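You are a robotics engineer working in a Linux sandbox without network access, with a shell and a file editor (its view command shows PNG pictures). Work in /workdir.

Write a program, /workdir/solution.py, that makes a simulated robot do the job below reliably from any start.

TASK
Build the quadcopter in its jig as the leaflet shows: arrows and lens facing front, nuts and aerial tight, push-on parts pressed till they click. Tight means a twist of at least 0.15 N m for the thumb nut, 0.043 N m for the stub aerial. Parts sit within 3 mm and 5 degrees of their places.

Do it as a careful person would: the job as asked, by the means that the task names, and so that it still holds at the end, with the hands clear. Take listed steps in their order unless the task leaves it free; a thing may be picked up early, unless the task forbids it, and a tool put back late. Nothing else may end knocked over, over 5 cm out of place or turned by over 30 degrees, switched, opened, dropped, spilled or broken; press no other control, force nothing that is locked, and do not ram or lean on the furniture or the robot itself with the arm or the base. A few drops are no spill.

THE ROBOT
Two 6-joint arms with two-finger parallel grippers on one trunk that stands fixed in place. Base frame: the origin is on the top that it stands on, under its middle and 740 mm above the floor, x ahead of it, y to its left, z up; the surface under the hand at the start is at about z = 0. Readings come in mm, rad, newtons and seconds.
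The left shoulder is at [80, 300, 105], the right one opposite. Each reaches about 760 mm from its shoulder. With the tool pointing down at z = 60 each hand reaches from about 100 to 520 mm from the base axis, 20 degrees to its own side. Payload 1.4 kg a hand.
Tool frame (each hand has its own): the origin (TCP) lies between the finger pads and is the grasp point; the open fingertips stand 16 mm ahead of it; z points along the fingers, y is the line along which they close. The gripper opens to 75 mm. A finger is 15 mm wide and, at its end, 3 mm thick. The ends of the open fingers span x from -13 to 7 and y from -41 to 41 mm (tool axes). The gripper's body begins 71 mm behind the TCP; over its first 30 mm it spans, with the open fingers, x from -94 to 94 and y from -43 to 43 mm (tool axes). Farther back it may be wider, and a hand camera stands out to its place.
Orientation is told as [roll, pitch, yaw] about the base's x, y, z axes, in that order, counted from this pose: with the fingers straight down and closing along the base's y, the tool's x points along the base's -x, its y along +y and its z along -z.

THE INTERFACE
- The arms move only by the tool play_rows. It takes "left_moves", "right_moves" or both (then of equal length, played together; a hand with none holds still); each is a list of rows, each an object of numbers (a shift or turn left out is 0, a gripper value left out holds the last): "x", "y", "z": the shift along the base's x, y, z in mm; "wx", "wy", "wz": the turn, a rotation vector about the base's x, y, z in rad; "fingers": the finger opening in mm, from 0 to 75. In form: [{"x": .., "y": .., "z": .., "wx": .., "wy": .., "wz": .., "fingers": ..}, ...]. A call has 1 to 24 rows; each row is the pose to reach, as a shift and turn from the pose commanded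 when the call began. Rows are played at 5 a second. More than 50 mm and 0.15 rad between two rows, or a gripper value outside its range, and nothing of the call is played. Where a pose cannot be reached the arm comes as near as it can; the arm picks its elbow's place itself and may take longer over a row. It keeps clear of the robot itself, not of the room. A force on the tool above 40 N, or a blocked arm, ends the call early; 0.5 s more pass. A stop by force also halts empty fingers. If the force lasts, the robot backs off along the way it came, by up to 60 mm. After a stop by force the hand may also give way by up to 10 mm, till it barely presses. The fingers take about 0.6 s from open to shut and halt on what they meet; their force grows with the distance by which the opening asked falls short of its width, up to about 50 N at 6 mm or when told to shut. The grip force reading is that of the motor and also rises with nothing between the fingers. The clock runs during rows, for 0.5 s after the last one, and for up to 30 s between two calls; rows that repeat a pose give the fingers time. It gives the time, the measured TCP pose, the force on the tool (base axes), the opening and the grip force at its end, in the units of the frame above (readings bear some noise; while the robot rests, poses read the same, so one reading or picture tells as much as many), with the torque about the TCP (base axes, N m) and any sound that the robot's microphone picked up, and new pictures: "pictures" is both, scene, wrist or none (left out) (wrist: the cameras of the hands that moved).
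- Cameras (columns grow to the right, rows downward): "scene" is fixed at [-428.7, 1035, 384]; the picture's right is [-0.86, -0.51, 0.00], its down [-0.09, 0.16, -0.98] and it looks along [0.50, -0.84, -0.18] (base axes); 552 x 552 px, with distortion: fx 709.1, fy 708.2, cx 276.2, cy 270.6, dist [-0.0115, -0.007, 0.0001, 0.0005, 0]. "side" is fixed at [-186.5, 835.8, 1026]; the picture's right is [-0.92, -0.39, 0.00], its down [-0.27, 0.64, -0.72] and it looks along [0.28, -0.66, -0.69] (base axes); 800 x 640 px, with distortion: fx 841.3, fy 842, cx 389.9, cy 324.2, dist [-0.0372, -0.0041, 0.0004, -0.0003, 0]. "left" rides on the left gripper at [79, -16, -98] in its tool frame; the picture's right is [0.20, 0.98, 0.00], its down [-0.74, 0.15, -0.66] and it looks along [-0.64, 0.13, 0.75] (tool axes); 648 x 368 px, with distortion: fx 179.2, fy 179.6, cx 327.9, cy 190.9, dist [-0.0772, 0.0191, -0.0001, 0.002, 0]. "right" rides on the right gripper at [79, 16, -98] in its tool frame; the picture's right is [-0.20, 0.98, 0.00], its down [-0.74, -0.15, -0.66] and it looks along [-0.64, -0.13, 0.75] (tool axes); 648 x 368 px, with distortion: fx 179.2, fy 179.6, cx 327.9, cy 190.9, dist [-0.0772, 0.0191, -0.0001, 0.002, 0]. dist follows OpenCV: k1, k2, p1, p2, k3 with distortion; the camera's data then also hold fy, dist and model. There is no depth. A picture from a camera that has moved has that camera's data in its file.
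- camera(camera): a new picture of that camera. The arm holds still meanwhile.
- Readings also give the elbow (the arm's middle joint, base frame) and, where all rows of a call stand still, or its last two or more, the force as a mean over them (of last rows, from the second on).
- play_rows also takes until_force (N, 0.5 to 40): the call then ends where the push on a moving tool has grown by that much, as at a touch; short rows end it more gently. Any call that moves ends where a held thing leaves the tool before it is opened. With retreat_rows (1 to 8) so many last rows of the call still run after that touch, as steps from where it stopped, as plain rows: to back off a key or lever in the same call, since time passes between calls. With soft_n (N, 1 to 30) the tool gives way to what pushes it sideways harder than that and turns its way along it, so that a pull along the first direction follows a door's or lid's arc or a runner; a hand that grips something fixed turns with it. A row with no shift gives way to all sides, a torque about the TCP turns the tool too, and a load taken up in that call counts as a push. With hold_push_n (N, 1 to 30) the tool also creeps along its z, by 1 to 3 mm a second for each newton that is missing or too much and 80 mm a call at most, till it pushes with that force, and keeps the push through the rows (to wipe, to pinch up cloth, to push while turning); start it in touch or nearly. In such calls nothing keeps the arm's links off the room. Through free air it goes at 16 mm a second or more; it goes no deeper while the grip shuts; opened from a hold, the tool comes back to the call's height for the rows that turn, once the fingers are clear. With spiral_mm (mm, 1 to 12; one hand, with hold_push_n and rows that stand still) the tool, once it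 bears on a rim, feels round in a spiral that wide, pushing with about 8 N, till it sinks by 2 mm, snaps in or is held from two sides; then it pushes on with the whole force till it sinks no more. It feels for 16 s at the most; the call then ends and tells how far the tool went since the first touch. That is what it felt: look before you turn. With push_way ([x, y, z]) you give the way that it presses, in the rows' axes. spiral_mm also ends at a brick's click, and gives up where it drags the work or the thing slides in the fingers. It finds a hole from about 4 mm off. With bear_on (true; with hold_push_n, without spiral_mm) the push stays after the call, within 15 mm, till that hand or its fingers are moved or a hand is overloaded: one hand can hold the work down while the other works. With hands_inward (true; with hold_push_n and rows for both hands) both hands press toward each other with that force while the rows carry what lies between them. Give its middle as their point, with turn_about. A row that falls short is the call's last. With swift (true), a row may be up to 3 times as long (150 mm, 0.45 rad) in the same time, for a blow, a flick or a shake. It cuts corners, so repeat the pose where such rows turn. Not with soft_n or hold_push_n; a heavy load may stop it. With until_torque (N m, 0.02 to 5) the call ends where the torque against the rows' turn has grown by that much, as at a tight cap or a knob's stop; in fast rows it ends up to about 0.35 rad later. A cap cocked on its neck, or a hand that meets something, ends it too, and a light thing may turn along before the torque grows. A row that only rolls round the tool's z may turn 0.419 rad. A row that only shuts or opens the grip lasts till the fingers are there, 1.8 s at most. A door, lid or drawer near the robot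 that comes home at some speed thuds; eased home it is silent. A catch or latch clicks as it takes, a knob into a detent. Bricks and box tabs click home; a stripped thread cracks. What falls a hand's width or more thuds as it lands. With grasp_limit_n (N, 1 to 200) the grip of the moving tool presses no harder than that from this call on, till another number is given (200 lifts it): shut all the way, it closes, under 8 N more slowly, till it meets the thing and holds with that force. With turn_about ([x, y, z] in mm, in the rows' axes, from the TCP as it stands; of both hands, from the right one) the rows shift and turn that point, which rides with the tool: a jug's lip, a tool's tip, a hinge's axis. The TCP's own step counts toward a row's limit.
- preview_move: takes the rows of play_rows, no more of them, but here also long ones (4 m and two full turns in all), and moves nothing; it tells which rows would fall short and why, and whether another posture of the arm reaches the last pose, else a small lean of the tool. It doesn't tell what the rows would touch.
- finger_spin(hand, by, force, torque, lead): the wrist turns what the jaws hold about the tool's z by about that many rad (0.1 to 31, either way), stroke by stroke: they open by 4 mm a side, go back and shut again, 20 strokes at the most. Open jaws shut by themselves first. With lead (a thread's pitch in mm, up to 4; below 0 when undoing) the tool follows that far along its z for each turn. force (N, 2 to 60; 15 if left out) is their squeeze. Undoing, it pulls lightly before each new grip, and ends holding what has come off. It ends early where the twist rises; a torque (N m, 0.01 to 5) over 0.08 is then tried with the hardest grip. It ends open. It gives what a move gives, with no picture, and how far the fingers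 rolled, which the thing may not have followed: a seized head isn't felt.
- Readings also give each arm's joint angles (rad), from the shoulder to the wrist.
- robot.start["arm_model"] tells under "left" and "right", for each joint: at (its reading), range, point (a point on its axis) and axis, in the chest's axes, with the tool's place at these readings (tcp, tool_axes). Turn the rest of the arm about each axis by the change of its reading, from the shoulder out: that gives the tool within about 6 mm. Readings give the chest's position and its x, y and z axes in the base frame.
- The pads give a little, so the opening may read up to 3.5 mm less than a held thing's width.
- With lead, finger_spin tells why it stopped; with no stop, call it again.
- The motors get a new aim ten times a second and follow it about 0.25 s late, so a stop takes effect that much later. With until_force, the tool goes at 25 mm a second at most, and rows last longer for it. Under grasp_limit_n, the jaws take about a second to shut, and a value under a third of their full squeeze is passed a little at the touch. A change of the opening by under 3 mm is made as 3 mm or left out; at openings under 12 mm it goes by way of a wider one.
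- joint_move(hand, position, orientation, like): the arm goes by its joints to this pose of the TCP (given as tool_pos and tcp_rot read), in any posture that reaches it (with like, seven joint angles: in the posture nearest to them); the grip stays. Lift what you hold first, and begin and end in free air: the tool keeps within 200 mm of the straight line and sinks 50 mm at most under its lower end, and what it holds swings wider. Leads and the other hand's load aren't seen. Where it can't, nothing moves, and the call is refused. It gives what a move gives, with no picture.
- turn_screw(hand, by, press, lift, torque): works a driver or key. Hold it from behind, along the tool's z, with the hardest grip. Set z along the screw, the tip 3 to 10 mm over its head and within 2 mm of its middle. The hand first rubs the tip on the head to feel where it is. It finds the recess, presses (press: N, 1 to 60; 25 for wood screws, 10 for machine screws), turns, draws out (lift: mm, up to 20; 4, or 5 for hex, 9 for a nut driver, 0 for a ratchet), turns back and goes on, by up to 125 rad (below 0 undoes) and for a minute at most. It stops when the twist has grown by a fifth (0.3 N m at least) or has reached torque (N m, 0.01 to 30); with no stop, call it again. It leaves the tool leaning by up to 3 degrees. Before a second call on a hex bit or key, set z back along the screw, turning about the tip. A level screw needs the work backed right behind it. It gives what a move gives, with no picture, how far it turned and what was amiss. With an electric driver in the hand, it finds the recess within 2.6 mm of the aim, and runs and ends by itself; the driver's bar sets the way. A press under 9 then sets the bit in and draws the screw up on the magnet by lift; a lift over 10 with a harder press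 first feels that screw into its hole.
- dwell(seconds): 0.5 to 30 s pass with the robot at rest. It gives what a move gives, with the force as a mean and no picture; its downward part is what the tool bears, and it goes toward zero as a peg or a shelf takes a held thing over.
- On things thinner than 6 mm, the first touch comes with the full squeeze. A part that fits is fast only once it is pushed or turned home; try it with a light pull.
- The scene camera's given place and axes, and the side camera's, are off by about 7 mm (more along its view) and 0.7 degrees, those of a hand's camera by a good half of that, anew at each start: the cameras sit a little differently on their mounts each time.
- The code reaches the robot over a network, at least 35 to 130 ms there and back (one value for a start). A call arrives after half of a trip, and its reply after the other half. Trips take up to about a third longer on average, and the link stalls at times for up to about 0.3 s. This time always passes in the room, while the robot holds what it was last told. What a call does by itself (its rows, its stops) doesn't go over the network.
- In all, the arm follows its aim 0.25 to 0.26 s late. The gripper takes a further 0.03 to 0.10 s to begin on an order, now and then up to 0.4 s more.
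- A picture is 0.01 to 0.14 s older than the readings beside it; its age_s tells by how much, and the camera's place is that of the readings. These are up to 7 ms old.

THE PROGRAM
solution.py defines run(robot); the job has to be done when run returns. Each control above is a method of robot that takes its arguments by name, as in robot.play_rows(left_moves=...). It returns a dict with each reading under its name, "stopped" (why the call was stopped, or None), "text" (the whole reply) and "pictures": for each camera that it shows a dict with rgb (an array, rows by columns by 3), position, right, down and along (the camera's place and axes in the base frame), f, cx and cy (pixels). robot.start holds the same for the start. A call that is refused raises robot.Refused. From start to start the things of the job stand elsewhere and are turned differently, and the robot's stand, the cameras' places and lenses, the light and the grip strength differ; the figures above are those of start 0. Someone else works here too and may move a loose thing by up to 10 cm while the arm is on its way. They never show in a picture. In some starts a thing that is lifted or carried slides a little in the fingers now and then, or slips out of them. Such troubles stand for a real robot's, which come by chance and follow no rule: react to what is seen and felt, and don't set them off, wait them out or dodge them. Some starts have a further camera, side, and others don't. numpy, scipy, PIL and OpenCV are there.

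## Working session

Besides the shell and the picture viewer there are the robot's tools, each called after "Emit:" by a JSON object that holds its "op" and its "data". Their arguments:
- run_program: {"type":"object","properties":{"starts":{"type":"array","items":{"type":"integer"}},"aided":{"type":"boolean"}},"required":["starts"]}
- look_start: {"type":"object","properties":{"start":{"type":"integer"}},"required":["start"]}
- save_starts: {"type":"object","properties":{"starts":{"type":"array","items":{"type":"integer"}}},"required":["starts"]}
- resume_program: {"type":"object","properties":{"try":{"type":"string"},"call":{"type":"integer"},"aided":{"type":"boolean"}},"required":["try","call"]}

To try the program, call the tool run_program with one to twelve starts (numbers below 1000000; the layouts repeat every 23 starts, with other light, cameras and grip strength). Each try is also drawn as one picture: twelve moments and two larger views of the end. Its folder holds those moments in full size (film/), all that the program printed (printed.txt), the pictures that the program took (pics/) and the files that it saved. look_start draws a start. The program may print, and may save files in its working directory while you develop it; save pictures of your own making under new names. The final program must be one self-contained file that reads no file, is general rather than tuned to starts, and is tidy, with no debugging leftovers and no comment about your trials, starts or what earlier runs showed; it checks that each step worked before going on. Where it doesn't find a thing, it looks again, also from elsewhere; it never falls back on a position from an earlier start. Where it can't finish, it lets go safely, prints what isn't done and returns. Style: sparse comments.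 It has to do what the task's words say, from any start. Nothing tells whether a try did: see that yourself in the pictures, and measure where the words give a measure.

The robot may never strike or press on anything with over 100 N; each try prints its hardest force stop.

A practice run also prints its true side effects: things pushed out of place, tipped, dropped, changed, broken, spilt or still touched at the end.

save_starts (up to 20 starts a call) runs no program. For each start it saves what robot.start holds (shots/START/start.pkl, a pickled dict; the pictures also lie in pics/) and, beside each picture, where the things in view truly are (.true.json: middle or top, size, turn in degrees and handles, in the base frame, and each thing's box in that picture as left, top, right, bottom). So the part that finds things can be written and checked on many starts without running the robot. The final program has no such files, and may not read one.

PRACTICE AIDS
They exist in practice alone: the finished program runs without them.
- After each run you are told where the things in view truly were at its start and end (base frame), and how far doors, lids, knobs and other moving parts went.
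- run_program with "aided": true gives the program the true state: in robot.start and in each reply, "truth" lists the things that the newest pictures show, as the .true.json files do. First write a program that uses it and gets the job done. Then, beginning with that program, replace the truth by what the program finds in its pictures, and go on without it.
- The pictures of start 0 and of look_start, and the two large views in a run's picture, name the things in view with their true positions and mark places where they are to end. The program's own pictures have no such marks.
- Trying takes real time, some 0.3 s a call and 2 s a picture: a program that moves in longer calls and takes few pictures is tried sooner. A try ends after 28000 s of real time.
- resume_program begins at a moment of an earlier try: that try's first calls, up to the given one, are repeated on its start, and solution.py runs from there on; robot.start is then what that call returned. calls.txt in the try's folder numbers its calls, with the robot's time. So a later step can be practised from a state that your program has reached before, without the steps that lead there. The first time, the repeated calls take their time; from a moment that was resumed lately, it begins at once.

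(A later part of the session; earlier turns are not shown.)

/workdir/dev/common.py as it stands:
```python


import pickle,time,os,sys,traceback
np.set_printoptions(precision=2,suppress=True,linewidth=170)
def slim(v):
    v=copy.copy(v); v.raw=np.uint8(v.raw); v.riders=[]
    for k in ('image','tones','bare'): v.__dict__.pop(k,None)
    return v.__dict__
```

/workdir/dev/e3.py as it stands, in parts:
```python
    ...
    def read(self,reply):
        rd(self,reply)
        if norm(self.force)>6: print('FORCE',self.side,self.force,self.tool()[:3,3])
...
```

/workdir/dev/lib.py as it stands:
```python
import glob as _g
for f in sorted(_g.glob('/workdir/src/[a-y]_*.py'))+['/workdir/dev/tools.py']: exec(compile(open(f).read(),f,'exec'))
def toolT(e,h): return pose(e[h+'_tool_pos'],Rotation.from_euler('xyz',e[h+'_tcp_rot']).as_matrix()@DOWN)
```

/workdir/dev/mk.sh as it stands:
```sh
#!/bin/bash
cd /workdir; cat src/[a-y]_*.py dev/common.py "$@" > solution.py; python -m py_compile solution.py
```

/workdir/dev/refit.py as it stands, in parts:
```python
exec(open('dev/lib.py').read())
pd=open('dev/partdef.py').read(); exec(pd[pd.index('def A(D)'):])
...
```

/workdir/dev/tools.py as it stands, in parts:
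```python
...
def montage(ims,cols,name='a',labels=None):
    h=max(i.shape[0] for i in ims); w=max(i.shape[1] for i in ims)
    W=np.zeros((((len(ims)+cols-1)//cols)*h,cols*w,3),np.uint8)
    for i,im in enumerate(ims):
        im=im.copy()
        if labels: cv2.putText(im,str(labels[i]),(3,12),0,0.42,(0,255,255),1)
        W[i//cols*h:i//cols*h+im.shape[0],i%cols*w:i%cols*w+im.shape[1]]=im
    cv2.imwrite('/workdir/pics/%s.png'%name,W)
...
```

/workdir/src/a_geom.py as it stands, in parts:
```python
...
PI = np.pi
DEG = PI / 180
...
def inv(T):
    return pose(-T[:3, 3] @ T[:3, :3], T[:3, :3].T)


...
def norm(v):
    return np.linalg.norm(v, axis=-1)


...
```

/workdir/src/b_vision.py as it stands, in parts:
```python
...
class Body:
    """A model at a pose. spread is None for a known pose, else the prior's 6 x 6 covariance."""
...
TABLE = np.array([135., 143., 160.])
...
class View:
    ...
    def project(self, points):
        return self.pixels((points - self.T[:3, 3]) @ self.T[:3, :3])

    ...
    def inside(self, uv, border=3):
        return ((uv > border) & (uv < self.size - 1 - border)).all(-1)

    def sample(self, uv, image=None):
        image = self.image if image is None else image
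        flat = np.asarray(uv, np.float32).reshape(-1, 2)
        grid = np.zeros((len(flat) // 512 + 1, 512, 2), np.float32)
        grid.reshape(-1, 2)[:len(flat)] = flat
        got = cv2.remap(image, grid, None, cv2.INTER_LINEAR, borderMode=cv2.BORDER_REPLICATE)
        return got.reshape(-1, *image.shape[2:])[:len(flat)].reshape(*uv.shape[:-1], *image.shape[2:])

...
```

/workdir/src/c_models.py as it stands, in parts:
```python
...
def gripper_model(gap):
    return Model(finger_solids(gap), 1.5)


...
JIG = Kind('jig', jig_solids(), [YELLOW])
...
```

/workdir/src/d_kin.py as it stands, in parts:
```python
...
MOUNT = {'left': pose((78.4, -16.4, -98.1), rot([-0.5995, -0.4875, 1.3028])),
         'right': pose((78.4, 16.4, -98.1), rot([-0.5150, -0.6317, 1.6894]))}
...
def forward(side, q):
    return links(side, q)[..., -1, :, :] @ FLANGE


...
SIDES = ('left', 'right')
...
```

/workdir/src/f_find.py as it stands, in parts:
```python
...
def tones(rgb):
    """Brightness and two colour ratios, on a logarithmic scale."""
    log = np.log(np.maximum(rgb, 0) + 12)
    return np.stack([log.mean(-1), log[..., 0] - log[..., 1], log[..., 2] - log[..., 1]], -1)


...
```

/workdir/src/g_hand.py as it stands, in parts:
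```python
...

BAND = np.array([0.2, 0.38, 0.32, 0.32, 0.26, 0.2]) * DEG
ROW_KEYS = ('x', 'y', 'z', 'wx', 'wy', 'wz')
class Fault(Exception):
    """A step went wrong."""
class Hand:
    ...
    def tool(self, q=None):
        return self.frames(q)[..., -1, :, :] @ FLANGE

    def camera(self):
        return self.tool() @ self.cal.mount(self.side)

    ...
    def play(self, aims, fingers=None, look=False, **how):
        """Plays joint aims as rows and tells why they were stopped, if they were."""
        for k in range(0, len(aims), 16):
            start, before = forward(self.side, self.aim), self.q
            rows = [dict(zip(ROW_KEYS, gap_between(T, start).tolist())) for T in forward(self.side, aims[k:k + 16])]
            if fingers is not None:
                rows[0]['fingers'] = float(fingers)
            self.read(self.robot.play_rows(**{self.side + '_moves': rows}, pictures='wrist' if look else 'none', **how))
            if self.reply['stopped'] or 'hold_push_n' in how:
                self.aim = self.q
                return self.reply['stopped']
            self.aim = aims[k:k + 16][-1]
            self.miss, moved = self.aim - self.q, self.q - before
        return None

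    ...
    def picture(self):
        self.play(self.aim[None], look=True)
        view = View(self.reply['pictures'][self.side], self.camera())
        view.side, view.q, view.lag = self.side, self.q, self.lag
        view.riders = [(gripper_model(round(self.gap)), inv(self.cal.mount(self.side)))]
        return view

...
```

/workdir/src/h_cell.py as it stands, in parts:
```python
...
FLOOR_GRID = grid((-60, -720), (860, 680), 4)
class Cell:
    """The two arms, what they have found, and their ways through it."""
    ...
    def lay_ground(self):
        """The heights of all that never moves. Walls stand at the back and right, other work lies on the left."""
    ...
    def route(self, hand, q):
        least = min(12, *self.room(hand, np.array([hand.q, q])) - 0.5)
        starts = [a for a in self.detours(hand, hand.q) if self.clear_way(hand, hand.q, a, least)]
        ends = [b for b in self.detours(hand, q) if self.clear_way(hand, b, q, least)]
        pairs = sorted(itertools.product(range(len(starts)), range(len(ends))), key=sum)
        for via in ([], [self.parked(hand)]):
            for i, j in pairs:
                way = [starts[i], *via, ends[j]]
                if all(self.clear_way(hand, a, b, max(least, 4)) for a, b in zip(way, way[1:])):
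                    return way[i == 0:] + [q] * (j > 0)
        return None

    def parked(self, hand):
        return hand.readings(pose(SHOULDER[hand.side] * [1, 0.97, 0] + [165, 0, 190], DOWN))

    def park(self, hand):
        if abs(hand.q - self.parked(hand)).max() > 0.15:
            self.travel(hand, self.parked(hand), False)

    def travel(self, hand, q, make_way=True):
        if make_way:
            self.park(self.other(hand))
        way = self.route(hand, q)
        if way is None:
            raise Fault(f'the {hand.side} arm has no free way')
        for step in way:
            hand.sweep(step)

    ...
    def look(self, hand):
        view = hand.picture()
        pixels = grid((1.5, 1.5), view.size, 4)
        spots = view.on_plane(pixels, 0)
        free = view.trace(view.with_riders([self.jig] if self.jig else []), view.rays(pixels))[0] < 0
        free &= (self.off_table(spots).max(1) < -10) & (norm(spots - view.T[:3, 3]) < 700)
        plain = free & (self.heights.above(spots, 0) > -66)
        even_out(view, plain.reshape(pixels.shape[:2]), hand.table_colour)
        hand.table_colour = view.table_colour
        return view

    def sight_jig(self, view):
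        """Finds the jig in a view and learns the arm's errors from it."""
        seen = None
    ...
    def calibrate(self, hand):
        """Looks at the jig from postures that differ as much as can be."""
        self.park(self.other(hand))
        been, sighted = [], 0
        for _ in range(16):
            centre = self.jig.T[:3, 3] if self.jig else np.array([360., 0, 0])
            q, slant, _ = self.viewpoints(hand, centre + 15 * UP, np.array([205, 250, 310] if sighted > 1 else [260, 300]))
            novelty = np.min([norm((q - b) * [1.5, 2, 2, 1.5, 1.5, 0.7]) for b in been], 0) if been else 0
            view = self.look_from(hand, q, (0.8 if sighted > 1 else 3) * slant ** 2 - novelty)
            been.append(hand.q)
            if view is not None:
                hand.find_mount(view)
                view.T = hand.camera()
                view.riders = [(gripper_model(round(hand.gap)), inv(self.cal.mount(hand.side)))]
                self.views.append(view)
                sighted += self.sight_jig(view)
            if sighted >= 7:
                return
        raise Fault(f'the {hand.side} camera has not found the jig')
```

Emit:
{"op": "run_program", "data": {"starts": [0,1,2,3]}}

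```text
start 0: the program ran to its end; ended at 2 s after 1 calls; force stops 0; side effects: none; picture: runs/008_start0/film.png
truly, at the start (base frame, mm): motor arm middle [304.0, 113.0, 14.0], turned -177.0 degrees; motor arm middle [166.0, 13.0, 14.0], turned -161.0 degrees; motor arm middle [453.0, 48.0, 14.0], turned 169.0 degrees; motor arm middle [396.0, 188.0, 14.0], turned 98.0 degrees; power board middle [108.0, -134.0, 10.0], turned -150.0 degrees; small battery middle [489.0, 198.0, 13.0], turned 88.0 degrees; thumb nut middle [342.0, 157.0, 10.0], turned -91.0 degrees; thumb nut middle [250.0, 210.0, 10.0], turned -90.0 degrees; thumb nut middle [295.0, 269.0, 10.0], turned -129.0 degrees; thumb nut middle [238.0, 267.0, 10.0], turned -121.0 degrees; flight controller middle [548.0, -389.0, 5.0], turned 136.0 degrees; dome cover middle [246.0, -215.0, 20.0], turned -71.0 degrees; nose camera middle [160.0, 114.0, 12.0], turned 71.0 degrees; stub aerial middle [364.0, 319.0, 7.0], turned -75.0 degrees; positioning puck middle [421.0, -238.0, 12.0], turned -117.0 degrees; teal propeller middle [472.0, -350.0, 9.0], turned -137.0 degrees
truly, at the end (base frame, mm): motor arm middle [304.0, 113.0, 14.0], turned -177.0 degrees; motor arm middle [166.0, 13.0, 14.0], turned -161.0 degrees; motor arm middle [453.0, 48.0, 14.0], turned 169.0 degrees; motor arm middle [396.0, 188.0, 14.0], turned 98.0 degrees; power board middle [108.0, -134.0, 10.0], turned -150.0 degrees; small battery middle [489.0, 198.0, 13.0], turned 88.0 degrees; thumb nut middle [342.0, 157.0, 10.0], turned -91.0 degrees; thumb nut middle [250.0, 210.0, 10.0], turned -90.0 degrees; thumb nut middle [295.0, 269.0, 10.0], turned -129.0 degrees; thumb nut middle [238.0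, 267.0, 10.0], turned -121.0 degrees; flight controller middle [548.0, -389.0, 5.0], turned 136.0 degrees; dome cover middle [246.0, -215.0, 20.0], turned -71.0 degrees; nose camera middle [160.0, 114.0, 12.0], turned 71.0 degrees; stub aerial middle [364.0, 319.0, 7.0], turned -75.0 degrees; positioning puck middle [421.0, -238.0, 12.0], turned -117.0 degrees; teal propeller middle [472.0, -350.0, 9.0], turned -137.0 degrees
can read ['src', 'shots', 'solution.py', 'dev', '__pycache__', 'pics', 'start0', 'runs']
Traceback (most recent call last):
  File "solution.py", line 1198, in run
    for h in c.hands: c.park(h)
                      ~~~~~~^^^
  File "solution.py", line 1096, in park
    self.travel(hand, self.parked(hand), False)
    ~~~~~~~~~~~^^^^^^^^^^^^^^^^^^^^^^^^^^^^^^^^
  File "solution.py", line 1105, in travel
    hand.sweep(step)
    ~~~~~~~~~~^^^^^^
  File "solution.py", line 998, in sweep
    raise Fault(f'the {self.side} arm was held up on its way')
<run_path>.Fault: the left arm was held up on its way

start 1: the program ran to its end; ended at 2 s after 1 calls; force stops 0; side effects: none; picture: runs/008_start1/film.png
truly, at the start (base frame, mm): motor arm middle [236.0, -12.0, 14.0], turned -106.0 degrees; motor arm middle [333.0, 321.0, 14.0], turned 145.0 degrees; motor arm middle [382.0, 220.0, 14.0], turned -14.0 degrees; motor arm middle [208.0, 124.0, 14.0], turned 154.0 degrees; power board middle [333.0, -106.0, 10.0], turned -91.0 degrees; small battery middle [116.0, 391.0, 13.0], turned -82.0 degrees; thumb nut middle [235.0, 354.0, 10.0], turned -125.0 degrees; thumb nut middle [181.0, 483.0, 10.0], turned -85.0 degrees; thumb nut middle [457.0, 442.0, 10.0], turned -105.0 degrees; thumb nut middle [337.0, 451.0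, 10.0], turned -168.0 degrees; flight controller middle [232.0, -259.0, 5.0], turned 54.0 degrees; dome cover middle [620.0, -245.0, 20.0], turned -177.0 degrees; nose camera middle [610.0, 368.0, 12.0], turned 178.0 degrees; stub aerial middle [428.0, 509.0, 21.0], turned -118.0 degrees; positioning puck middle [302.0, -226.0, 12.0], turned -26.0 degrees; teal propeller middle [141.0, -91.0, 9.0], turned 129.0 degrees
truly, at the end (base frame, mm): motor arm middle [236.0, -12.0, 14.0], turned -106.0 degrees; motor arm middle [333.0, 321.0, 14.0], turned 145.0 degrees; motor arm middle [382.0, 220.0, 14.0], turned -14.0 degrees; motor arm middle [208.0, 124.0, 14.0], turned 154.0 degrees; power board middle [333.0, -106.0, 10.0], turned -91.0 degrees; small battery middle [116.0, 391.0, 13.0], turned -82.0 degrees; thumb nut middle [235.0, 354.0, 10.0], turned -125.0 degrees; thumb nut middle [181.0, 483.0, 10.0], turned -85.0 degrees; thumb nut middle [457.0, 442.0, 10.0], turned -105.0 degrees; thumb nut middle [337.0, 451.0, 10.0], turned -168.0 degrees; flight controller middle [232.0, -259.0, 5.0], turned 54.0 degrees; dome cover middle [620.0, -245.0, 20.0], turned -177.0 degrees; nose camera middle [610.0, 368.0, 12.0], turned 178.0 degrees; stub aerial middle [428.0, 509.0, 21.0], turned -118.0 degrees; positioning puck middle [302.0, -226.0, 12.0], turned -26.0 degrees; teal propeller middle [141.0, -91.0, 9.0], turned 129.0 degrees
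can read ['src', 'shots', 'solution.py', 'dev', '__pycache__', 'pics', 'start0', 'runs']
Traceback (most recent call last):
  File "solution.py", line 1198, in run
    for h in c.hands: c.park(h)
                      ~~~~~~^^^
  File "solution.py", line 1096, in park
    self.travel(hand, self.parked(hand), False)
    ~~~~~~~~~~~^^^^^^^^^^^^^^^^^^^^^^^^^^^^^^^^
  File "solution.py", line 1105, in travel
    hand.sweep(step)
    ~~~~~~~~~~^^^^^^
  File "solution.py", line 998, in sweep
    raise Fault(f'the {self.side} arm was held up on its way')
<run_path>.Fault: the left arm was held up on its way

start 2: the program ran to its end; ended at 2 s after 1 calls; force stops 0; side effects: none; picture: runs/008_start2/film.png
truly, at the start (base frame, mm): motor arm middle [234.0, 320.0, 14.0], turned 80.0 degrees; motor arm middle [386.0, 210.0, 14.0], turned -167.0 degrees; motor arm middle [460.0, 300.0, 14.0], turned -62.0 degrees; motor arm middle [340.0, 332.0, 14.0], turned -82.0 degrees; power board middle [226.0, -120.0, 10.0], turned 44.0 degrees; small battery middle [166.0, 398.0, 13.0], turned 51.0 degrees; thumb nut middle [257.0, 421.0, 10.0], turned -65.0 degrees; thumb nut middle [262.0, 485.0, 10.0], turned -63.0 degrees; thumb nut middle [388.0, 401.0, 10.0], turned -86.0 degrees; thumb nut middle [335.0, 497.0, 10.0], turned -96.0 degrees; flight controller middle [201.0, 18.0, 5.0], turned 48.0 degrees; dome cover middle [280.0, -362.0, 20.0], turned -136.0 degrees; nose camera middle [479.0, 400.0, 12.0], turned 145.0 degrees; stub aerial middle [433.0, 460.0, 21.0], turned -92.0 degrees; positioning puck middle [343.0, -112.0, 12.0], turned -175.0 degrees; teal propeller middle [210.0, 108.0, 9.0], turned 105.0 degrees
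truly, at the end (base frame, mm): motor arm middle [234.0, 320.0, 14.0], turned 80.0 degrees; motor arm middle [386.0, 210.0, 14.0], turned -167.0 degrees; motor arm middle [460.0, 300.0, 14.0], turned -62.0 degrees; motor arm middle [340.0, 332.0, 14.0], turned -82.0 degrees; power board middle [226.0, -120.0, 10.0], turned 44.0 degrees; small battery middle [166.0, 398.0, 13.0], turned 51.0 degrees; thumb nut middle [257.0, 421.0, 10.0], turned -65.0 degrees; thumb nut middle [262.0, 485.0, 10.0], turned -63.0 degrees; thumb nut middle [388.0, 401.0, 10.0], turned -86.0 degrees; thumb nut middle [335.0, 497.0, 10.0], turned -96.0 degrees; flight controller middle [201.0, 18.0, 5.0], turned 48.0 degrees; dome cover middle [280.0, -362.0, 20.0], turned -136.0 degrees; nose camera middle [479.0, 400.0, 12.0], turned 145.0 degrees; stub aerial middle [433.0, 460.0, 21.0], turned -92.0 degrees; positioning puck middle [343.0, -112.0, 12.0], turned -175.0 degrees; teal propeller middle [210.0, 108.0, 9.0], turned 105.0 degrees
can read ['src', 'shots', 'solution.py', 'dev', '__pycache__', 'pics', 'start0', 'runs']
Traceback (most recent call last):
  File "solution.py", line 1198, in run
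    for h in c.hands: c.park(h)
                      ~~~~~~^^^
  File "solution.py", line 1096, in park
    self.travel(hand, self.parked(hand), False)
    ~~~~~~~~~~~^^^^^^^^^^^^^^^^^^^^^^^^^^^^^^^^
  File "solution.py", line 1105, in travel
    hand.sweep(step)
    ~~~~~~~~~~^^^^^^
  File "solution.py", line 998, in sweep
    raise Fault(f'the {self.side} arm was held up on its way')
<run_path>.Fault: the left arm was held up on its way

start 3: the program ran to its end; ended at 2 s after 1 calls; force stops 0; side effects: none; picture: runs/008_start3/film.png
truly, at the start (base frame, mm): motor arm middle [87.0, 46.0, 14.0], turned -100.0 degrees; motor arm middle [162.0, 415.0, 14.0], turned -92.0 degrees; motor arm middle [171.0, 277.0, 14.0], turned -91.0 degrees; motor arm middle [396.0, 164.0, 14.0], turned -27.0 degrees; power board middle [262.0, -173.0, 10.0], turned -26.0 degrees; small battery middle [294.0, 238.0, 13.0], turned -128.0 degrees; thumb nut middle [226.0, 240.0, 10.0], turned -116.0 degrees; thumb nut middle [328.0, 377.0, 10.0], turned 3.0 degrees; thumb nut middle [268.0, 357.0, 10.0], turned -88.0 degrees; thumb nut middle [250.0, 446.0, 10.0], turned -92.0 degrees; flight controller middle [154.0, -351.0, 5.0], turned -179.0 degrees; dome cover middle [283.0, -336.0, 20.0], turned -26.0 degrees; nose camera middle [412.0, 307.0, 12.0], turned 110.0 degrees; stub aerial middle [392.0, 464.0, 7.0], turned 119.0 degrees; positioning puck middle [127.0, -40.0, 12.0], turned 92.0 degrees; teal propeller middle [57.0, -137.0, 9.0], turned -94.0 degrees
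truly, at the end (base frame, mm): motor arm middle [87.0, 46.0, 14.0], turned -100.0 degrees; motor arm middle [162.0, 415.0, 14.0], turned -92.0 degrees; motor arm middle [171.0, 277.0, 14.0], turned -91.0 degrees; motor arm middle [396.0, 164.0, 14.0], turned -27.0 degrees; power board middle [262.0, -173.0, 10.0], turned -26.0 degrees; small battery middle [294.0, 238.0, 13.0], turned -128.0 degrees; thumb nut middle [226.0, 240.0, 10.0], turned -116.0 degrees; thumb nut middle [328.0, 377.0, 10.0], turned 3.0 degrees; thumb nut middle [268.0, 357.0, 10.0], turned -88.0 degrees; thumb nut middle [250.0, 446.0, 10.0], turned -92.0 degrees; flight controller middle [154.0, -351.0, 5.0], turned -179.0 degrees; dome cover middle [283.0, -336.0, 20.0], turned -26.0 degrees; nose camera middle [412.0, 307.0, 12.0], turned 110.0 degrees; stub aerial middle [392.0, 464.0, 7.0], turned 119.0 degrees; positioning puck middle [127.0, -40.0, 12.0], turned 92.0 degrees; teal propeller middle [57.0, -137.0, 9.0], turned -94.0 degrees
can read ['src', 'shots', 'solution.py', 'dev', '__pycache__', 'pics', 'start0', 'runs']
Traceback (most recent call last):
  File "solution.py", line 1198, in run
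    for h in c.hands: c.park(h)
                      ~~~~~~^^^
  File "solution.py", line 1096, in park
    self.travel(hand, self.parked(hand), False)
    ~~~~~~~~~~~^^^^^^^^^^^^^^^^^^^^^^^^^^^^^^^^
  File "solution.py", line 1105, in travel
    hand.sweep(step)
    ~~~~~~~~~~^^^^^^
  File "solution.py", line 998, in sweep
    raise Fault(f'the {self.side} arm was held up on its way')
<run_path>.Fault: the left arm was held up on its way
```

```bash
cd /workdir && cat > dev/e4.py <<'EOF'
def run(robot):
    c=Cell(robot); h=c.hands[0]; q=c.parked(h); print(h.q/DEG,q/DEG)
    try: c.park(h)
    except Fault as e: print(e)
    print(h.reply['text'][:400],h.reply['stopped'],(h.q-q)/DEG)
    for k in range(3):
        h.play(h.aim[None]); print((h.q-q)/DEG)
EOF
dev/mk.sh dev/e4.py
```

```text
(no output)
```

Emit:
{"op": "run_program", "data": {"starts": [0]}}

```text
start 0: the program ran to its end; ended at 5 s after 4 calls; force stops 0; side effects: none; picture: runs/009_start0/film.png
truly, at the start (base frame, mm): motor arm middle [304.0, 113.0, 14.0], turned -177.0 degrees; motor arm middle [166.0, 13.0, 14.0], turned -161.0 degrees; motor arm middle [453.0, 48.0, 14.0], turned 169.0 degrees; motor arm middle [396.0, 188.0, 14.0], turned 98.0 degrees; power board middle [108.0, -134.0, 10.0], turned -150.0 degrees; small battery middle [489.0, 198.0, 13.0], turned 88.0 degrees; thumb nut middle [342.0, 157.0, 10.0], turned -91.0 degrees; thumb nut middle [250.0, 210.0, 10.0], turned -90.0 degrees; thumb nut middle [295.0, 269.0, 10.0], turned -129.0 degrees; thumb nut middle [238.0, 267.0, 10.0], turned -121.0 degrees; flight controller middle [548.0, -389.0, 5.0], turned 136.0 degrees; dome cover middle [246.0, -215.0, 20.0], turned -71.0 degrees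; nose camera middle [160.0, 114.0, 12.0], turned 71.0 degrees; stub aerial middle [364.0, 319.0, 7.0], turned -75.0 degrees; positioning puck middle [421.0, -238.0, 12.0], turned -117.0 degrees; teal propeller middle [472.0, -350.0, 9.0], turned -137.0 degrees
truly, at the end (base frame, mm): motor arm middle [304.0, 113.0, 14.0], turned -177.0 degrees; motor arm middle [166.0, 13.0, 14.0], turned -161.0 degrees; motor arm middle [453.0, 48.0, 14.0], turned 169.0 degrees; motor arm middle [396.0, 188.0, 14.0], turned 98.0 degrees; power board middle [108.0, -134.0, 10.0], turned -150.0 degrees; small battery middle [489.0, 198.0, 13.0], turned 88.0 degrees; thumb nut middle [342.0, 157.0, 10.0], turned -91.0 degrees; thumb nut middle [250.0, 210.0, 10.0], turned -90.0 degrees; thumb nut middle [295.0, 269.0, 10.0], turned -129.0 degrees; thumb nut middle [238.0, 267.0, 10.0], turned -121.0 degrees; flight controller middle [548.0, -389.0, 5.0], turned 136.0 degrees; dome cover middle [246.0, -215.0, 20.0], turned -71.0 degrees; nose camera middle [160.0, 114.0, 12.0], turned 71.0 degrees; stub aerial middle [364.0, 319.0, 7.0], turned -75.0 degrees; positioning puck middle [421.0, -238.0, 12.0], turned -117.0 degrees; teal propeller middle [472.0, -350.0, 9.0], turned -137.0 degrees
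[-0.31 25.53 76.81 78.46 90.29 -0.42] [ -2.47 -11.94  99.83  91.58  90.    -2.47]
the left arm was held up on its way
time_s: 2.2
left_tool_pos: [279.4, 290.1, 178.8]
left_tcp_rot: [-0.002, 0.004, 0.0]
left_force: [1.0, -1.2, -0.6]
left_torque: [0.02, -0.02, 0.02]
left_finger_gap: 74.9
left_finger_force: 0.0
left_joint angles: [0.037, -0.01, 0.0, 1.621, 1.534, 1.569, 0.037]
left_elbow: [77.0, 299.1, 369.1]
left hand out of reach, approached as far as the arm can: row 6 (row 6: joint 4 at its end (1 is at the shou None [ 0.39 11.35 -6.9  -3.7   0.12  0.39]
[ 0.31 11.34 -6.88 -3.81  0.12  0.42]
[ 0.31 11.34 -6.88 -3.81  0.12  0.42]
[ 0.31 11.34 -6.88 -3.81  0.12  0.42]
```

```bash
cd /workdir && python - <<'EOF'
s=open('/workdir/src/h_cell.py').read()
a=s.index('    def parked(self, hand):'); b=s.index('    def travel(')
s=s[:a]+'''    def park(self, hand):
        if abs(hand.q - PARKED).max() > 0.15:
            self.travel(hand, PARKED, False)

'''+s[b:]
s=s.replace('[self.parked(hand)]','[PARKED]').replace('SIGHT = ','PARKED = np.array([0, -0.25, 1.8, 1.4, PI / 2, 0])\nSIGHT = ')
open('/workdir/src/h_cell.py','w').write(s)
exec(open('dev/lib.py').read())
T=forward('left',PARKED); print(T, (T@MOUNT['left'])[:3,3])
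EOF
dev/mk.sh dev/e3.py
```

```text
[[ -0.98   0.     0.19 260.95]
 [  0.     1.     0.   300.  ]
 [ -0.19   0.    -0.98 181.59]
 [  0.     0.     0.     1.  ]] [165.3  283.6  262.97]
```

Emit:
{"op": "run_program", "data": {"starts": [0,1]}}

```text
start 0: the program ran to its end; ended at 145 s after 74 calls; force stops 0; side effects: none; picture: runs/010_start0/film.png
truly, at the start (base frame, mm): motor arm middle [304.0, 113.0, 14.0], turned -177.0 degrees; motor arm middle [166.0, 13.0, 14.0], turned -161.0 degrees; motor arm middle [453.0, 48.0, 14.0], turned 169.0 degrees; motor arm middle [396.0, 188.0, 14.0], turned 98.0 degrees; power board middle [108.0, -134.0, 10.0], turned -150.0 degrees; small battery middle [489.0, 198.0, 13.0], turned 88.0 degrees; thumb nut middle [342.0, 157.0, 10.0], turned -91.0 degrees; thumb nut middle [250.0, 210.0, 10.0], turned -90.0 degrees; thumb nut middle [295.0, 269.0, 10.0], turned -129.0 degrees; thumb nut middle [238.0, 267.0, 10.0], turned -121.0 degrees; flight controller middle [548.0, -389.0, 5.0], turned 136.0 degrees; dome cover middle [246.0, -215.0, 20.0], turned -71.0 degrees; nose camera middle [160.0, 114.0, 12.0], turned 71.0 degrees; stub aerial middle [364.0, 319.0, 7.0], turned -75.0 degrees; positioning puck middle [421.0, -238.0, 12.0], turned -117.0 degrees; teal propeller middle [472.0, -350.0, 9.0], turned -137.0 degrees
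truly, at the end (base frame, mm): motor arm middle [304.0, 113.0, 14.0], turned -177.0 degrees; motor arm middle [166.0, 13.0, 14.0], turned -161.0 degrees; motor arm middle [453.0, 48.0, 14.0], turned 169.0 degrees; motor arm middle [396.0, 188.0, 14.0], turned 98.0 degrees; power board middle [108.0, -134.0, 10.0], turned -150.0 degrees; small battery middle [489.0, 198.0, 13.0], turned 88.0 degrees; thumb nut middle [342.0, 157.0, 10.0], turned -91.0 degrees; thumb nut middle [250.0, 210.0, 10.0], turned -90.0 degrees; thumb nut middle [295.0, 269.0, 10.0], turned -129.0 degrees; thumb nut middle [238.0, 267.0, 10.0], turned -121.0 degrees; flight controller middle [548.0, -389.0, 5.0], turned 136.0 degrees; dome cover middle [246.0, -215.0, 20.0], turned -71.0 degrees; nose camera middle [160.0, 114.0, 12.0], turned 71.0 degrees; stub aerial middle [364.0, 319.0, 7.0], turned -75.0 degrees; positioning puck middle [421.0, -238.0, 12.0], turned -117.0 degrees; teal propeller middle [472.0, -350.0, 9.0], turned -137.0 degrees
can read ['src', 'shots', 'solution.py', 'dev', '__pycache__', 'pics', 'start0', 'runs']
left 8 fits 7 [0.04 0.03 0.06] cpu 4
right 17 fits 8 [0.05 0.03 0.12] cpu 8
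[379.32 -79.84  -0.  ] 0.45599503859040424 [0.9 1.  3.4 1.2 0.8 2.5 1.  0.7 0.9 1.6 1.5 0.6 1.6 1.2]
solution.py:792: RuntimeWarning: invalid value encountered in cast
  i = np.clip((points[..., 1] - self.ORIGIN[1] + 0.5).astype(int), 0, self.SHAPE[0] - 1)
solution.py:793: RuntimeWarning: invalid value encountered in cast
  j = np.clip((points[..., 0] - self.ORIGIN[0] + 0.5).astype(int), 0, self.SHAPE[1] - 1)
Traceback (most recent call last):
  File "solution.py", line 1203, in run
    T=pose(P,rz(0.5)@DOWN); q=h.readings(T); c.travel(h,q); LOG.append(('sweep',h.aim,h.q,q))
                                             ~~~~~~~~^^^^^
  File "solution.py", line 1099, in travel
    way = self.route(hand, q)
  File "solution.py", line 1083, in route
    ends = [b for b in self.detours(hand, q) if self.clear_way(hand, b, q, least)]
                                                ~~~~~~~~~~~~~~^^^^^^^^^^^^^^^^^^^
  File "solution.py", line 1069, in clear_way
    n = int(abs(b - a).max() / 0.03) + 2
        ~~~^^^^^^^^^^^^^^^^^^^^^^^^^
ValueError: cannot convert float NaN to integer

start 1: the program ran to its end; ended at 140 s after 72 calls; force stops 0; side effects: none; picture: runs/010_start1/film.png
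truly, at the start (base frame, mm): motor arm middle [236.0, -12.0, 14.0], turned -106.0 degrees; motor arm middle [333.0, 321.0, 14.0], turned 145.0 degrees; motor arm middle [382.0, 220.0, 14.0], turned -14.0 degrees; motor arm middle [208.0, 124.0, 14.0], turned 154.0 degrees; power board middle [333.0, -106.0, 10.0], turned -91.0 degrees; small battery middle [116.0, 391.0, 13.0], turned -82.0 degrees; thumb nut middle [235.0, 354.0, 10.0], turned -125.0 degrees; thumb nut middle [181.0, 483.0, 10.0], turned -85.0 degrees; thumb nut middle [457.0, 442.0, 10.0], turned -105.0 degrees; thumb nut middle [337.0, 451.0, 10.0], turned -168.0 degrees; flight controller middle [232.0, -259.0, 5.0], turned 54.0 degrees; dome cover middle [620.0, -245.0, 20.0], turned -177.0 degrees; nose camera middle [610.0, 368.0, 12.0], turned 178.0 degrees; stub aerial middle [428.0, 509.0, 21.0], turned -118.0 degrees; positioning puck middle [302.0, -226.0, 12.0], turned -26.0 degrees; teal propeller middle [141.0, -91.0, 9.0], turned 129.0 degrees
truly, at the end (base frame, mm): motor arm middle [236.0, -12.0, 14.0], turned -106.0 degrees; motor arm middle [333.0, 321.0, 14.0], turned 145.0 degrees; motor arm middle [382.0, 220.0, 14.0], turned -14.0 degrees; motor arm middle [208.0, 124.0, 14.0], turned 154.0 degrees; power board middle [333.0, -106.0, 10.0], turned -91.0 degrees; small battery middle [116.0, 391.0, 13.0], turned -82.0 degrees; thumb nut middle [235.0, 354.0, 10.0], turned -125.0 degrees; thumb nut middle [181.0, 483.0, 10.0], turned -85.0 degrees; thumb nut middle [457.0, 442.0, 10.0], turned -105.0 degrees; thumb nut middle [337.0, 451.0, 10.0], turned -168.0 degrees; flight controller middle [232.0, -259.0, 5.0], turned 54.0 degrees; dome cover middle [620.0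, -245.0, 20.0], turned -177.0 degrees; nose camera middle [610.0, 368.0, 12.0], turned 178.0 degrees; stub aerial middle [428.0, 509.0, 21.0], turned -118.0 degrees; positioning puck middle [302.0, -226.0, 12.0], turned -26.0 degrees; teal propeller middle [141.0, -91.0, 9.0], turned 129.0 degrees
can read ['src', 'shots', 'solution.py', 'dev', '__pycache__', 'pics', 'start0', 'runs']
left 8 fits 7 [0.13 0.09 0.18] cpu 4
FORCE right [-5.  -3.1 -3. ] [392.61  22.23 142.13]
right 16 fits 7 [0.02 0.03 0.07] cpu 9
[369.3   69.83   0.  ] -0.3557073171824317 [ 5.9  7.6  3.1  1.2  8.3 10.   1.5  7.1  1.2  2.7  4.1  1.5  1.7  0.2]
Traceback (most recent call last):
  File "solution.py", line 1203, in run
    T=pose(P,rz(0.5)@DOWN); q=h.readings(T); c.travel(h,q); LOG.append(('sweep',h.aim,h.q,q))
                                             ~~~~~~~~^^^^^
  File "solution.py", line 1103, in travel
    hand.sweep(step)
    ~~~~~~~~~~^^^^^^
  File "solution.py", line 998, in sweep
    raise Fault(f'the {self.side} arm was held up on its way')
<run_path>.Fault: the right arm was held up on its way
```

```bash
cd /workdir && cat > /tmp/a.py <<'EOF'
exec(open('dev/lib.py').read())
for s in (0,1):
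    D=pickle.load(open(f'runs/010_start{s}/log.pkl','rb'))
    L=D['log']; q0=L[0][2]; print('sweep miss',(L[0][2]-L[0][3])/DEG,'lead',(L[0][1]-L[0][3])/DEG)
    for l in L[1:]: print(l[0],(l[1]-q0)/DEG,(l[2]-q0)/DEG,l[3] if s==0 else '') if (s==0 or l is L[-1]) else None
    for h in SIDES: print(h,D['errors'][h][:6]/DEG,D['errors'][h][6:12]/DEG,D['errors'][h][18:21],D['errors'][h][21:]/DEG)
    for v in D['views']: print(v['side'][0],v['q'],v['T'][:3,3].round(),end=' | ' ) if s==1 else None
EOF
python /tmp/a.py
```

```text
sweep miss [-0.08  0.11  0.08 -0.27 -0.38 -0.37] lead [ 0.2   0.38 -0.32 -0.32 -0.26 -0.2 ]
step [ 0.43  0.42 -0.25  0.1   0.27  0.32] [ 0.2   0.42 -0.28  0.35  0.22  0.31] [-1.5 -0.3  0. ]
step [ 0.58  0.57 -0.1   0.25  0.42  0.47] [ 0.2   0.58 -0.26  0.29  0.06  0.31] [-0.8 -1.3  0.3]
step [0.73 0.72 0.05 0.4  0.57 0.62] [0.37 0.51 0.04 0.33 0.26 0.48] [-1.8 -0.5 -2.1]
step [0.88 0.87 0.2  0.55 0.72 0.77] [0.63 0.78 0.05 0.43 0.4  0.63] [ 0.9 -0.6  0.9]
step [1.03 1.02 0.35 0.7  0.87 0.92] [0.81 0.93 0.21 0.5  0.72 0.82] [1.4 0.7 0.8]
step [0.88 0.87 0.2  0.55 0.72 0.77] [0.85 1.02 0.14 0.63 0.85 0.86] [ 0.1 -0.2 -0.6]
step [0.73 0.72 0.05 0.4  0.57 0.62] [0.89 1.08 0.06 0.72 0.74 0.9 ] [-0.9 -0.1 -1.5]
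step [ 0.58  0.57 -0.1   0.25  0.42  0.47] [0.67 0.87 0.06 0.53 0.71 0.74] [-1.8 -0.1 -1.3]
step [ 0.43  0.42 -0.25  0.1   0.27  0.32] [ 0.39  0.84 -0.08  0.35  0.28  0.57] [ 0.2  0.2 -0.2]
step [ 0.28  0.27 -0.4  -0.05  0.12  0.17] [ 0.41  0.8  -0.34  0.25  0.36  0.18] [ 0.7 -0.2  0.3]
step [ 0.13  0.12 -0.55 -0.2  -0.03  0.02] [ 0.47  0.42 -0.38  0.04  0.29  0.3 ] [-3.1 -0.5 -2.1]
step [-0.02 -0.03 -0.7  -0.35 -0.18 -0.13] [-0.01  0.51 -0.7  -0.14 -0.15 -0.01] [ 0.3  0.5 -0.6]
step [-0.17 -0.18 -0.85 -0.5  -0.33 -0.28] [-0.07  0.3  -0.81 -0.17 -0.07  0.04] [0.2 0.2 0.1]
step [-0.32 -0.33 -1.   -0.65 -0.48 -0.43] [-0.2   0.04 -1.24 -0.33 -0.11 -0.42] [1.9 1.4 1.5]
step [-0.47 -0.48 -1.15 -0.8  -0.63 -0.58] [-0.38 -0.22 -1.15 -0.52 -0.5  -0.5 ] [-1.  -0.2 -0.8]
step [-0.32 -0.33 -1.   -0.65 -0.48 -0.43] [-0.38 -0.22 -1.13 -0.54 -0.5  -0.5 ] [ 0.3  0.1 -0.2]
step [-0.17 -0.18 -0.85 -0.5  -0.33 -0.28] [-0.27 -0.29 -1.03 -0.51 -0.55 -0.5 ] [-0.6 -0.2  1.1]
step [-0.02 -0.03 -0.7  -0.35 -0.18 -0.13] [-0.15  0.08 -0.92 -0.08 -0.39 -0.38] [-0.9  0.1 -0.3]
step [ 0.13  0.12 -0.55 -0.2  -0.03  0.02] [ 0.05  0.02 -0.41 -0.27 -0.13 -0.24] [-2.  -1.2 -0.6]
step [ 0.28  0.27 -0.4  -0.05  0.12  0.17] [ 0.08  0.03 -0.41 -0.29 -0.13 -0.21] [ 0.   0.4 -1.2]
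hold [ 0.28  0.27 -0.4  -0.05  0.12  0.17] [ 0.08 -0.04 -0.33 -0.41 -0.14 -0.21] [-0.5 -0.4  0.5]
left [-0.08  0.17 -0.11  2.79 -1.15  0.96] [ 0.    0.01  0.07  0.18  0.04 -0.  ] [ 5.92 -0.27 -0.34] [ 0.48 -0.5  -0.    0.1 ]
right [ 0.67 -0.04 -0.01 -0.59  1.4  -2.28] [ 0.    0.01  0.06  0.19  0.04 -0.  ] [-5.82  0.09  1.51] [-0.25 -0.37  0.    0.09]
sweep miss [-0.01  0.04  0.2  -0.44 -0.19 -0.23] lead [ 0.2   0.38 -0.32 -0.32 -0.26 -0.2 ]
hold [ 0.21  0.34 -0.52  0.12 -0.07  0.03] [ 0.11  0.14 -0.7  -0.19 -0.36  0.12] 
left [-0.08  0.01 -0.44  2.89 -0.3  -1.36] [ 0.    0.01  0.06  0.21  0.07 -0.  ] [-3.75  1.3  -1.26] [ 0.35 -0.14 -0.    0.1 ]
right [-0.37  0.69 -0.56  5.54  0.6   2.97] [0.   0.   0.06 0.23 0.03 0.  ] [ 3.98 -1.46 -3.6 ] [-0.49 -0.48 -0.    0.1 ]
l [-0.43  0.37  1.35  1.34  1.92 -1.75] [380.   5. 277.] | l [-1.02  0.14  1.67  1.17  1.25  1.9 ] [358.  82. 275.] | l [-0.27 -0.22  2.17  0.71  1.9  -1.71] [300.  91. 253.] | l [-0.74  0.66  1.01  1.43  1.58  0.85] [360. 133. 210.] | l [-0.1  -0.03  1.77  1.12  2.22  0.97] [280. 309. 190.] | l [-0.95 -0.06  1.69  1.19  1.15 -1.85] [203. -33. 255.] | l [-0.98 -0.24  2.18  0.7   1.29  1.8 ] [318. 160. 240.] | l [-0.   -0.26  1.8   1.4   1.57 -0.  ] [154. 277. 270.] | r [0.57 0.55 1.08 1.37 1.24 1.9 ] [390.  68. 277.] | r [ 1.14  0.04  1.88  0.64  1.79 -1.93] [341. -39. 250.] | r [ 1.1   0.73  0.88  1.38  1.7  -1.83] [399.  52. 218.] | r [0.59 0.11 1.83 0.65 1.25 1.73] [305.  26. 253.] | r [ 0.85  0.34  1.34  0.91  1.46 -0.24] [269. -73. 195.] | r [0.63 0.8  0.66 1.35 1.17 0.06] [319. -49. 219.] | r [0.93 0.17 1.39 1.1  1.7  1.89] [238. 104. 293.] | r [-0.   -0.26  1.8   1.4   1.57 -0.  ] [ 148. -279.  269.] | 
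```

```bash
cd /workdir && cat >> dev/lib.py <<'EOF'
class NoRobot:
    start=pickle.load(open('/workdir/shots/0/start.pkl','rb'))
def load_cell(path):
    D=pickle.load(open(path,'rb')); c=Cell(NoRobot()); c.cal.errors=D['errors']; c.jig=Body(JIG.model,D['jig']); c.lay_ground()
    for d in D['views']:
        v=object.__new__(View); v.__dict__=d; v.raw=np.float32(v.raw); c.place_view(v); c.tone(c.hands[SIDES.index(v.side)],v); c.views.append(v)
    return c,D
EOF
python - <<'EOF'
s=open('/workdir/src/h_cell.py').read()
s=s.replace('''        view = hand.picture()
        pixels =''','''        view = hand.picture()
        self.place_view(view)
        self.tone(hand, view)
        return view

    def place_view(self, view):
        mount = self.cal.mount(view.side)
        view.T = self.cal.tool(view.side, view.q, view.lag) @ mount
        view.riders = [(gripper_model(round(view.gap)), inv(mount))]

    def tone(self, hand, view):
        pixels =''')
s=s.replace('''        hand.table_colour = view.table_colour
        return view
''','''        hand.table_colour = view.table_colour
''')
s=s.replace('''                view.T = hand.camera()
                view.riders = [(gripper_model(round(hand.gap)), inv(self.cal.mount(hand.side)))]
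''','''                self.place_view(view)
''')
open('/workdir/src/h_cell.py','w').write(s)
s=open('/workdir/src/g_hand.py').read()
s=s.replace('''        view.side, view.q, view.lag = self.side, self.q, self.lag
        view.riders = [(gripper_model(round(self.gap)), inv(self.cal.mount(self.side)))]
''','''        view.side, view.q, view.lag, view.gap = self.side, self.q, self.lag, self.gap
''')
s=s.replace("BAND = np.array([0.2, 0.38, 0.32, 0.32, 0.26, 0.2]) * DEG","BAND = np.array([0.15, 0.27, 0.2, 0.17, 0.17, 0.15]) * DEG")
s=s.replace('''            raise Fault(f'the {self.side} arm was held up on its way')
''','''            raise Fault(f'the {self.side} arm was held up on its way')
        self.aim = self.aim + 0.4 * (self.q - q)
''')
s=s.replace("            self.miss, moved = self.aim - self.q, self.q - before\n","").replace("start, before = forward(self.side, self.aim), self.q","start = forward(self.side, self.aim)")
open('/workdir/src/g_hand.py','w').write(s)
s=open('/workdir/dev/lib.py').read()
s=s.replace("v.__dict__=d;","v.__dict__=dict({'gap':75},**d);")
open('/workdir/dev/lib.py','w').write(s)
EOF
cat > /tmp/a.py <<'EOF'
exec(open('dev/lib.py').read())
ims=[]
for s in (0,1):
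    c,D=load_cell(f'runs/010_start{s}/log.pkl')
    P=np.concatenate([FLOOR_GRID,0*FLOOR_GRID[...,:1]],-1); votes=np.zeros(P.shape[:2]); col=np.zeros(P.shape); best=np.zeros(P.shape[:2])
    for v in c.views:
        uv=v.project(P); loc=(P-v.T[:3,3])@v.T[:3,:3]; ok=v.inside(uv,2)&(loc[...,2]>0.35*norm(loc))&(norm(loc)<750)
        t=v.sample(uv,v.tones)-tones(TABLE); blue=(norm(t[...,1:])<0.055)&(abs(t[...,0])<0.55)&ok
        votes+=blue
        w=ok*(1+blue*5)/norm(loc); m=w>best; col[m]=v.sample(uv)[m]; best=np.maximum(best,w)
    ims+=[np.uint8(np.clip(votes*60,0,255))[...,None].repeat(3,2).transpose(1,0,2)[::-1,::-1],np.uint8(np.clip(col,0,255))[...,::-1].transpose(1,0,2)[::-1,::-1]]
montage([cv2.resize(np.ascontiguousarray(i),None,fx=1.6,fy=1.6) for i in ims],2)
EOF
python /tmp/a.py
```

```text
(no output)
```

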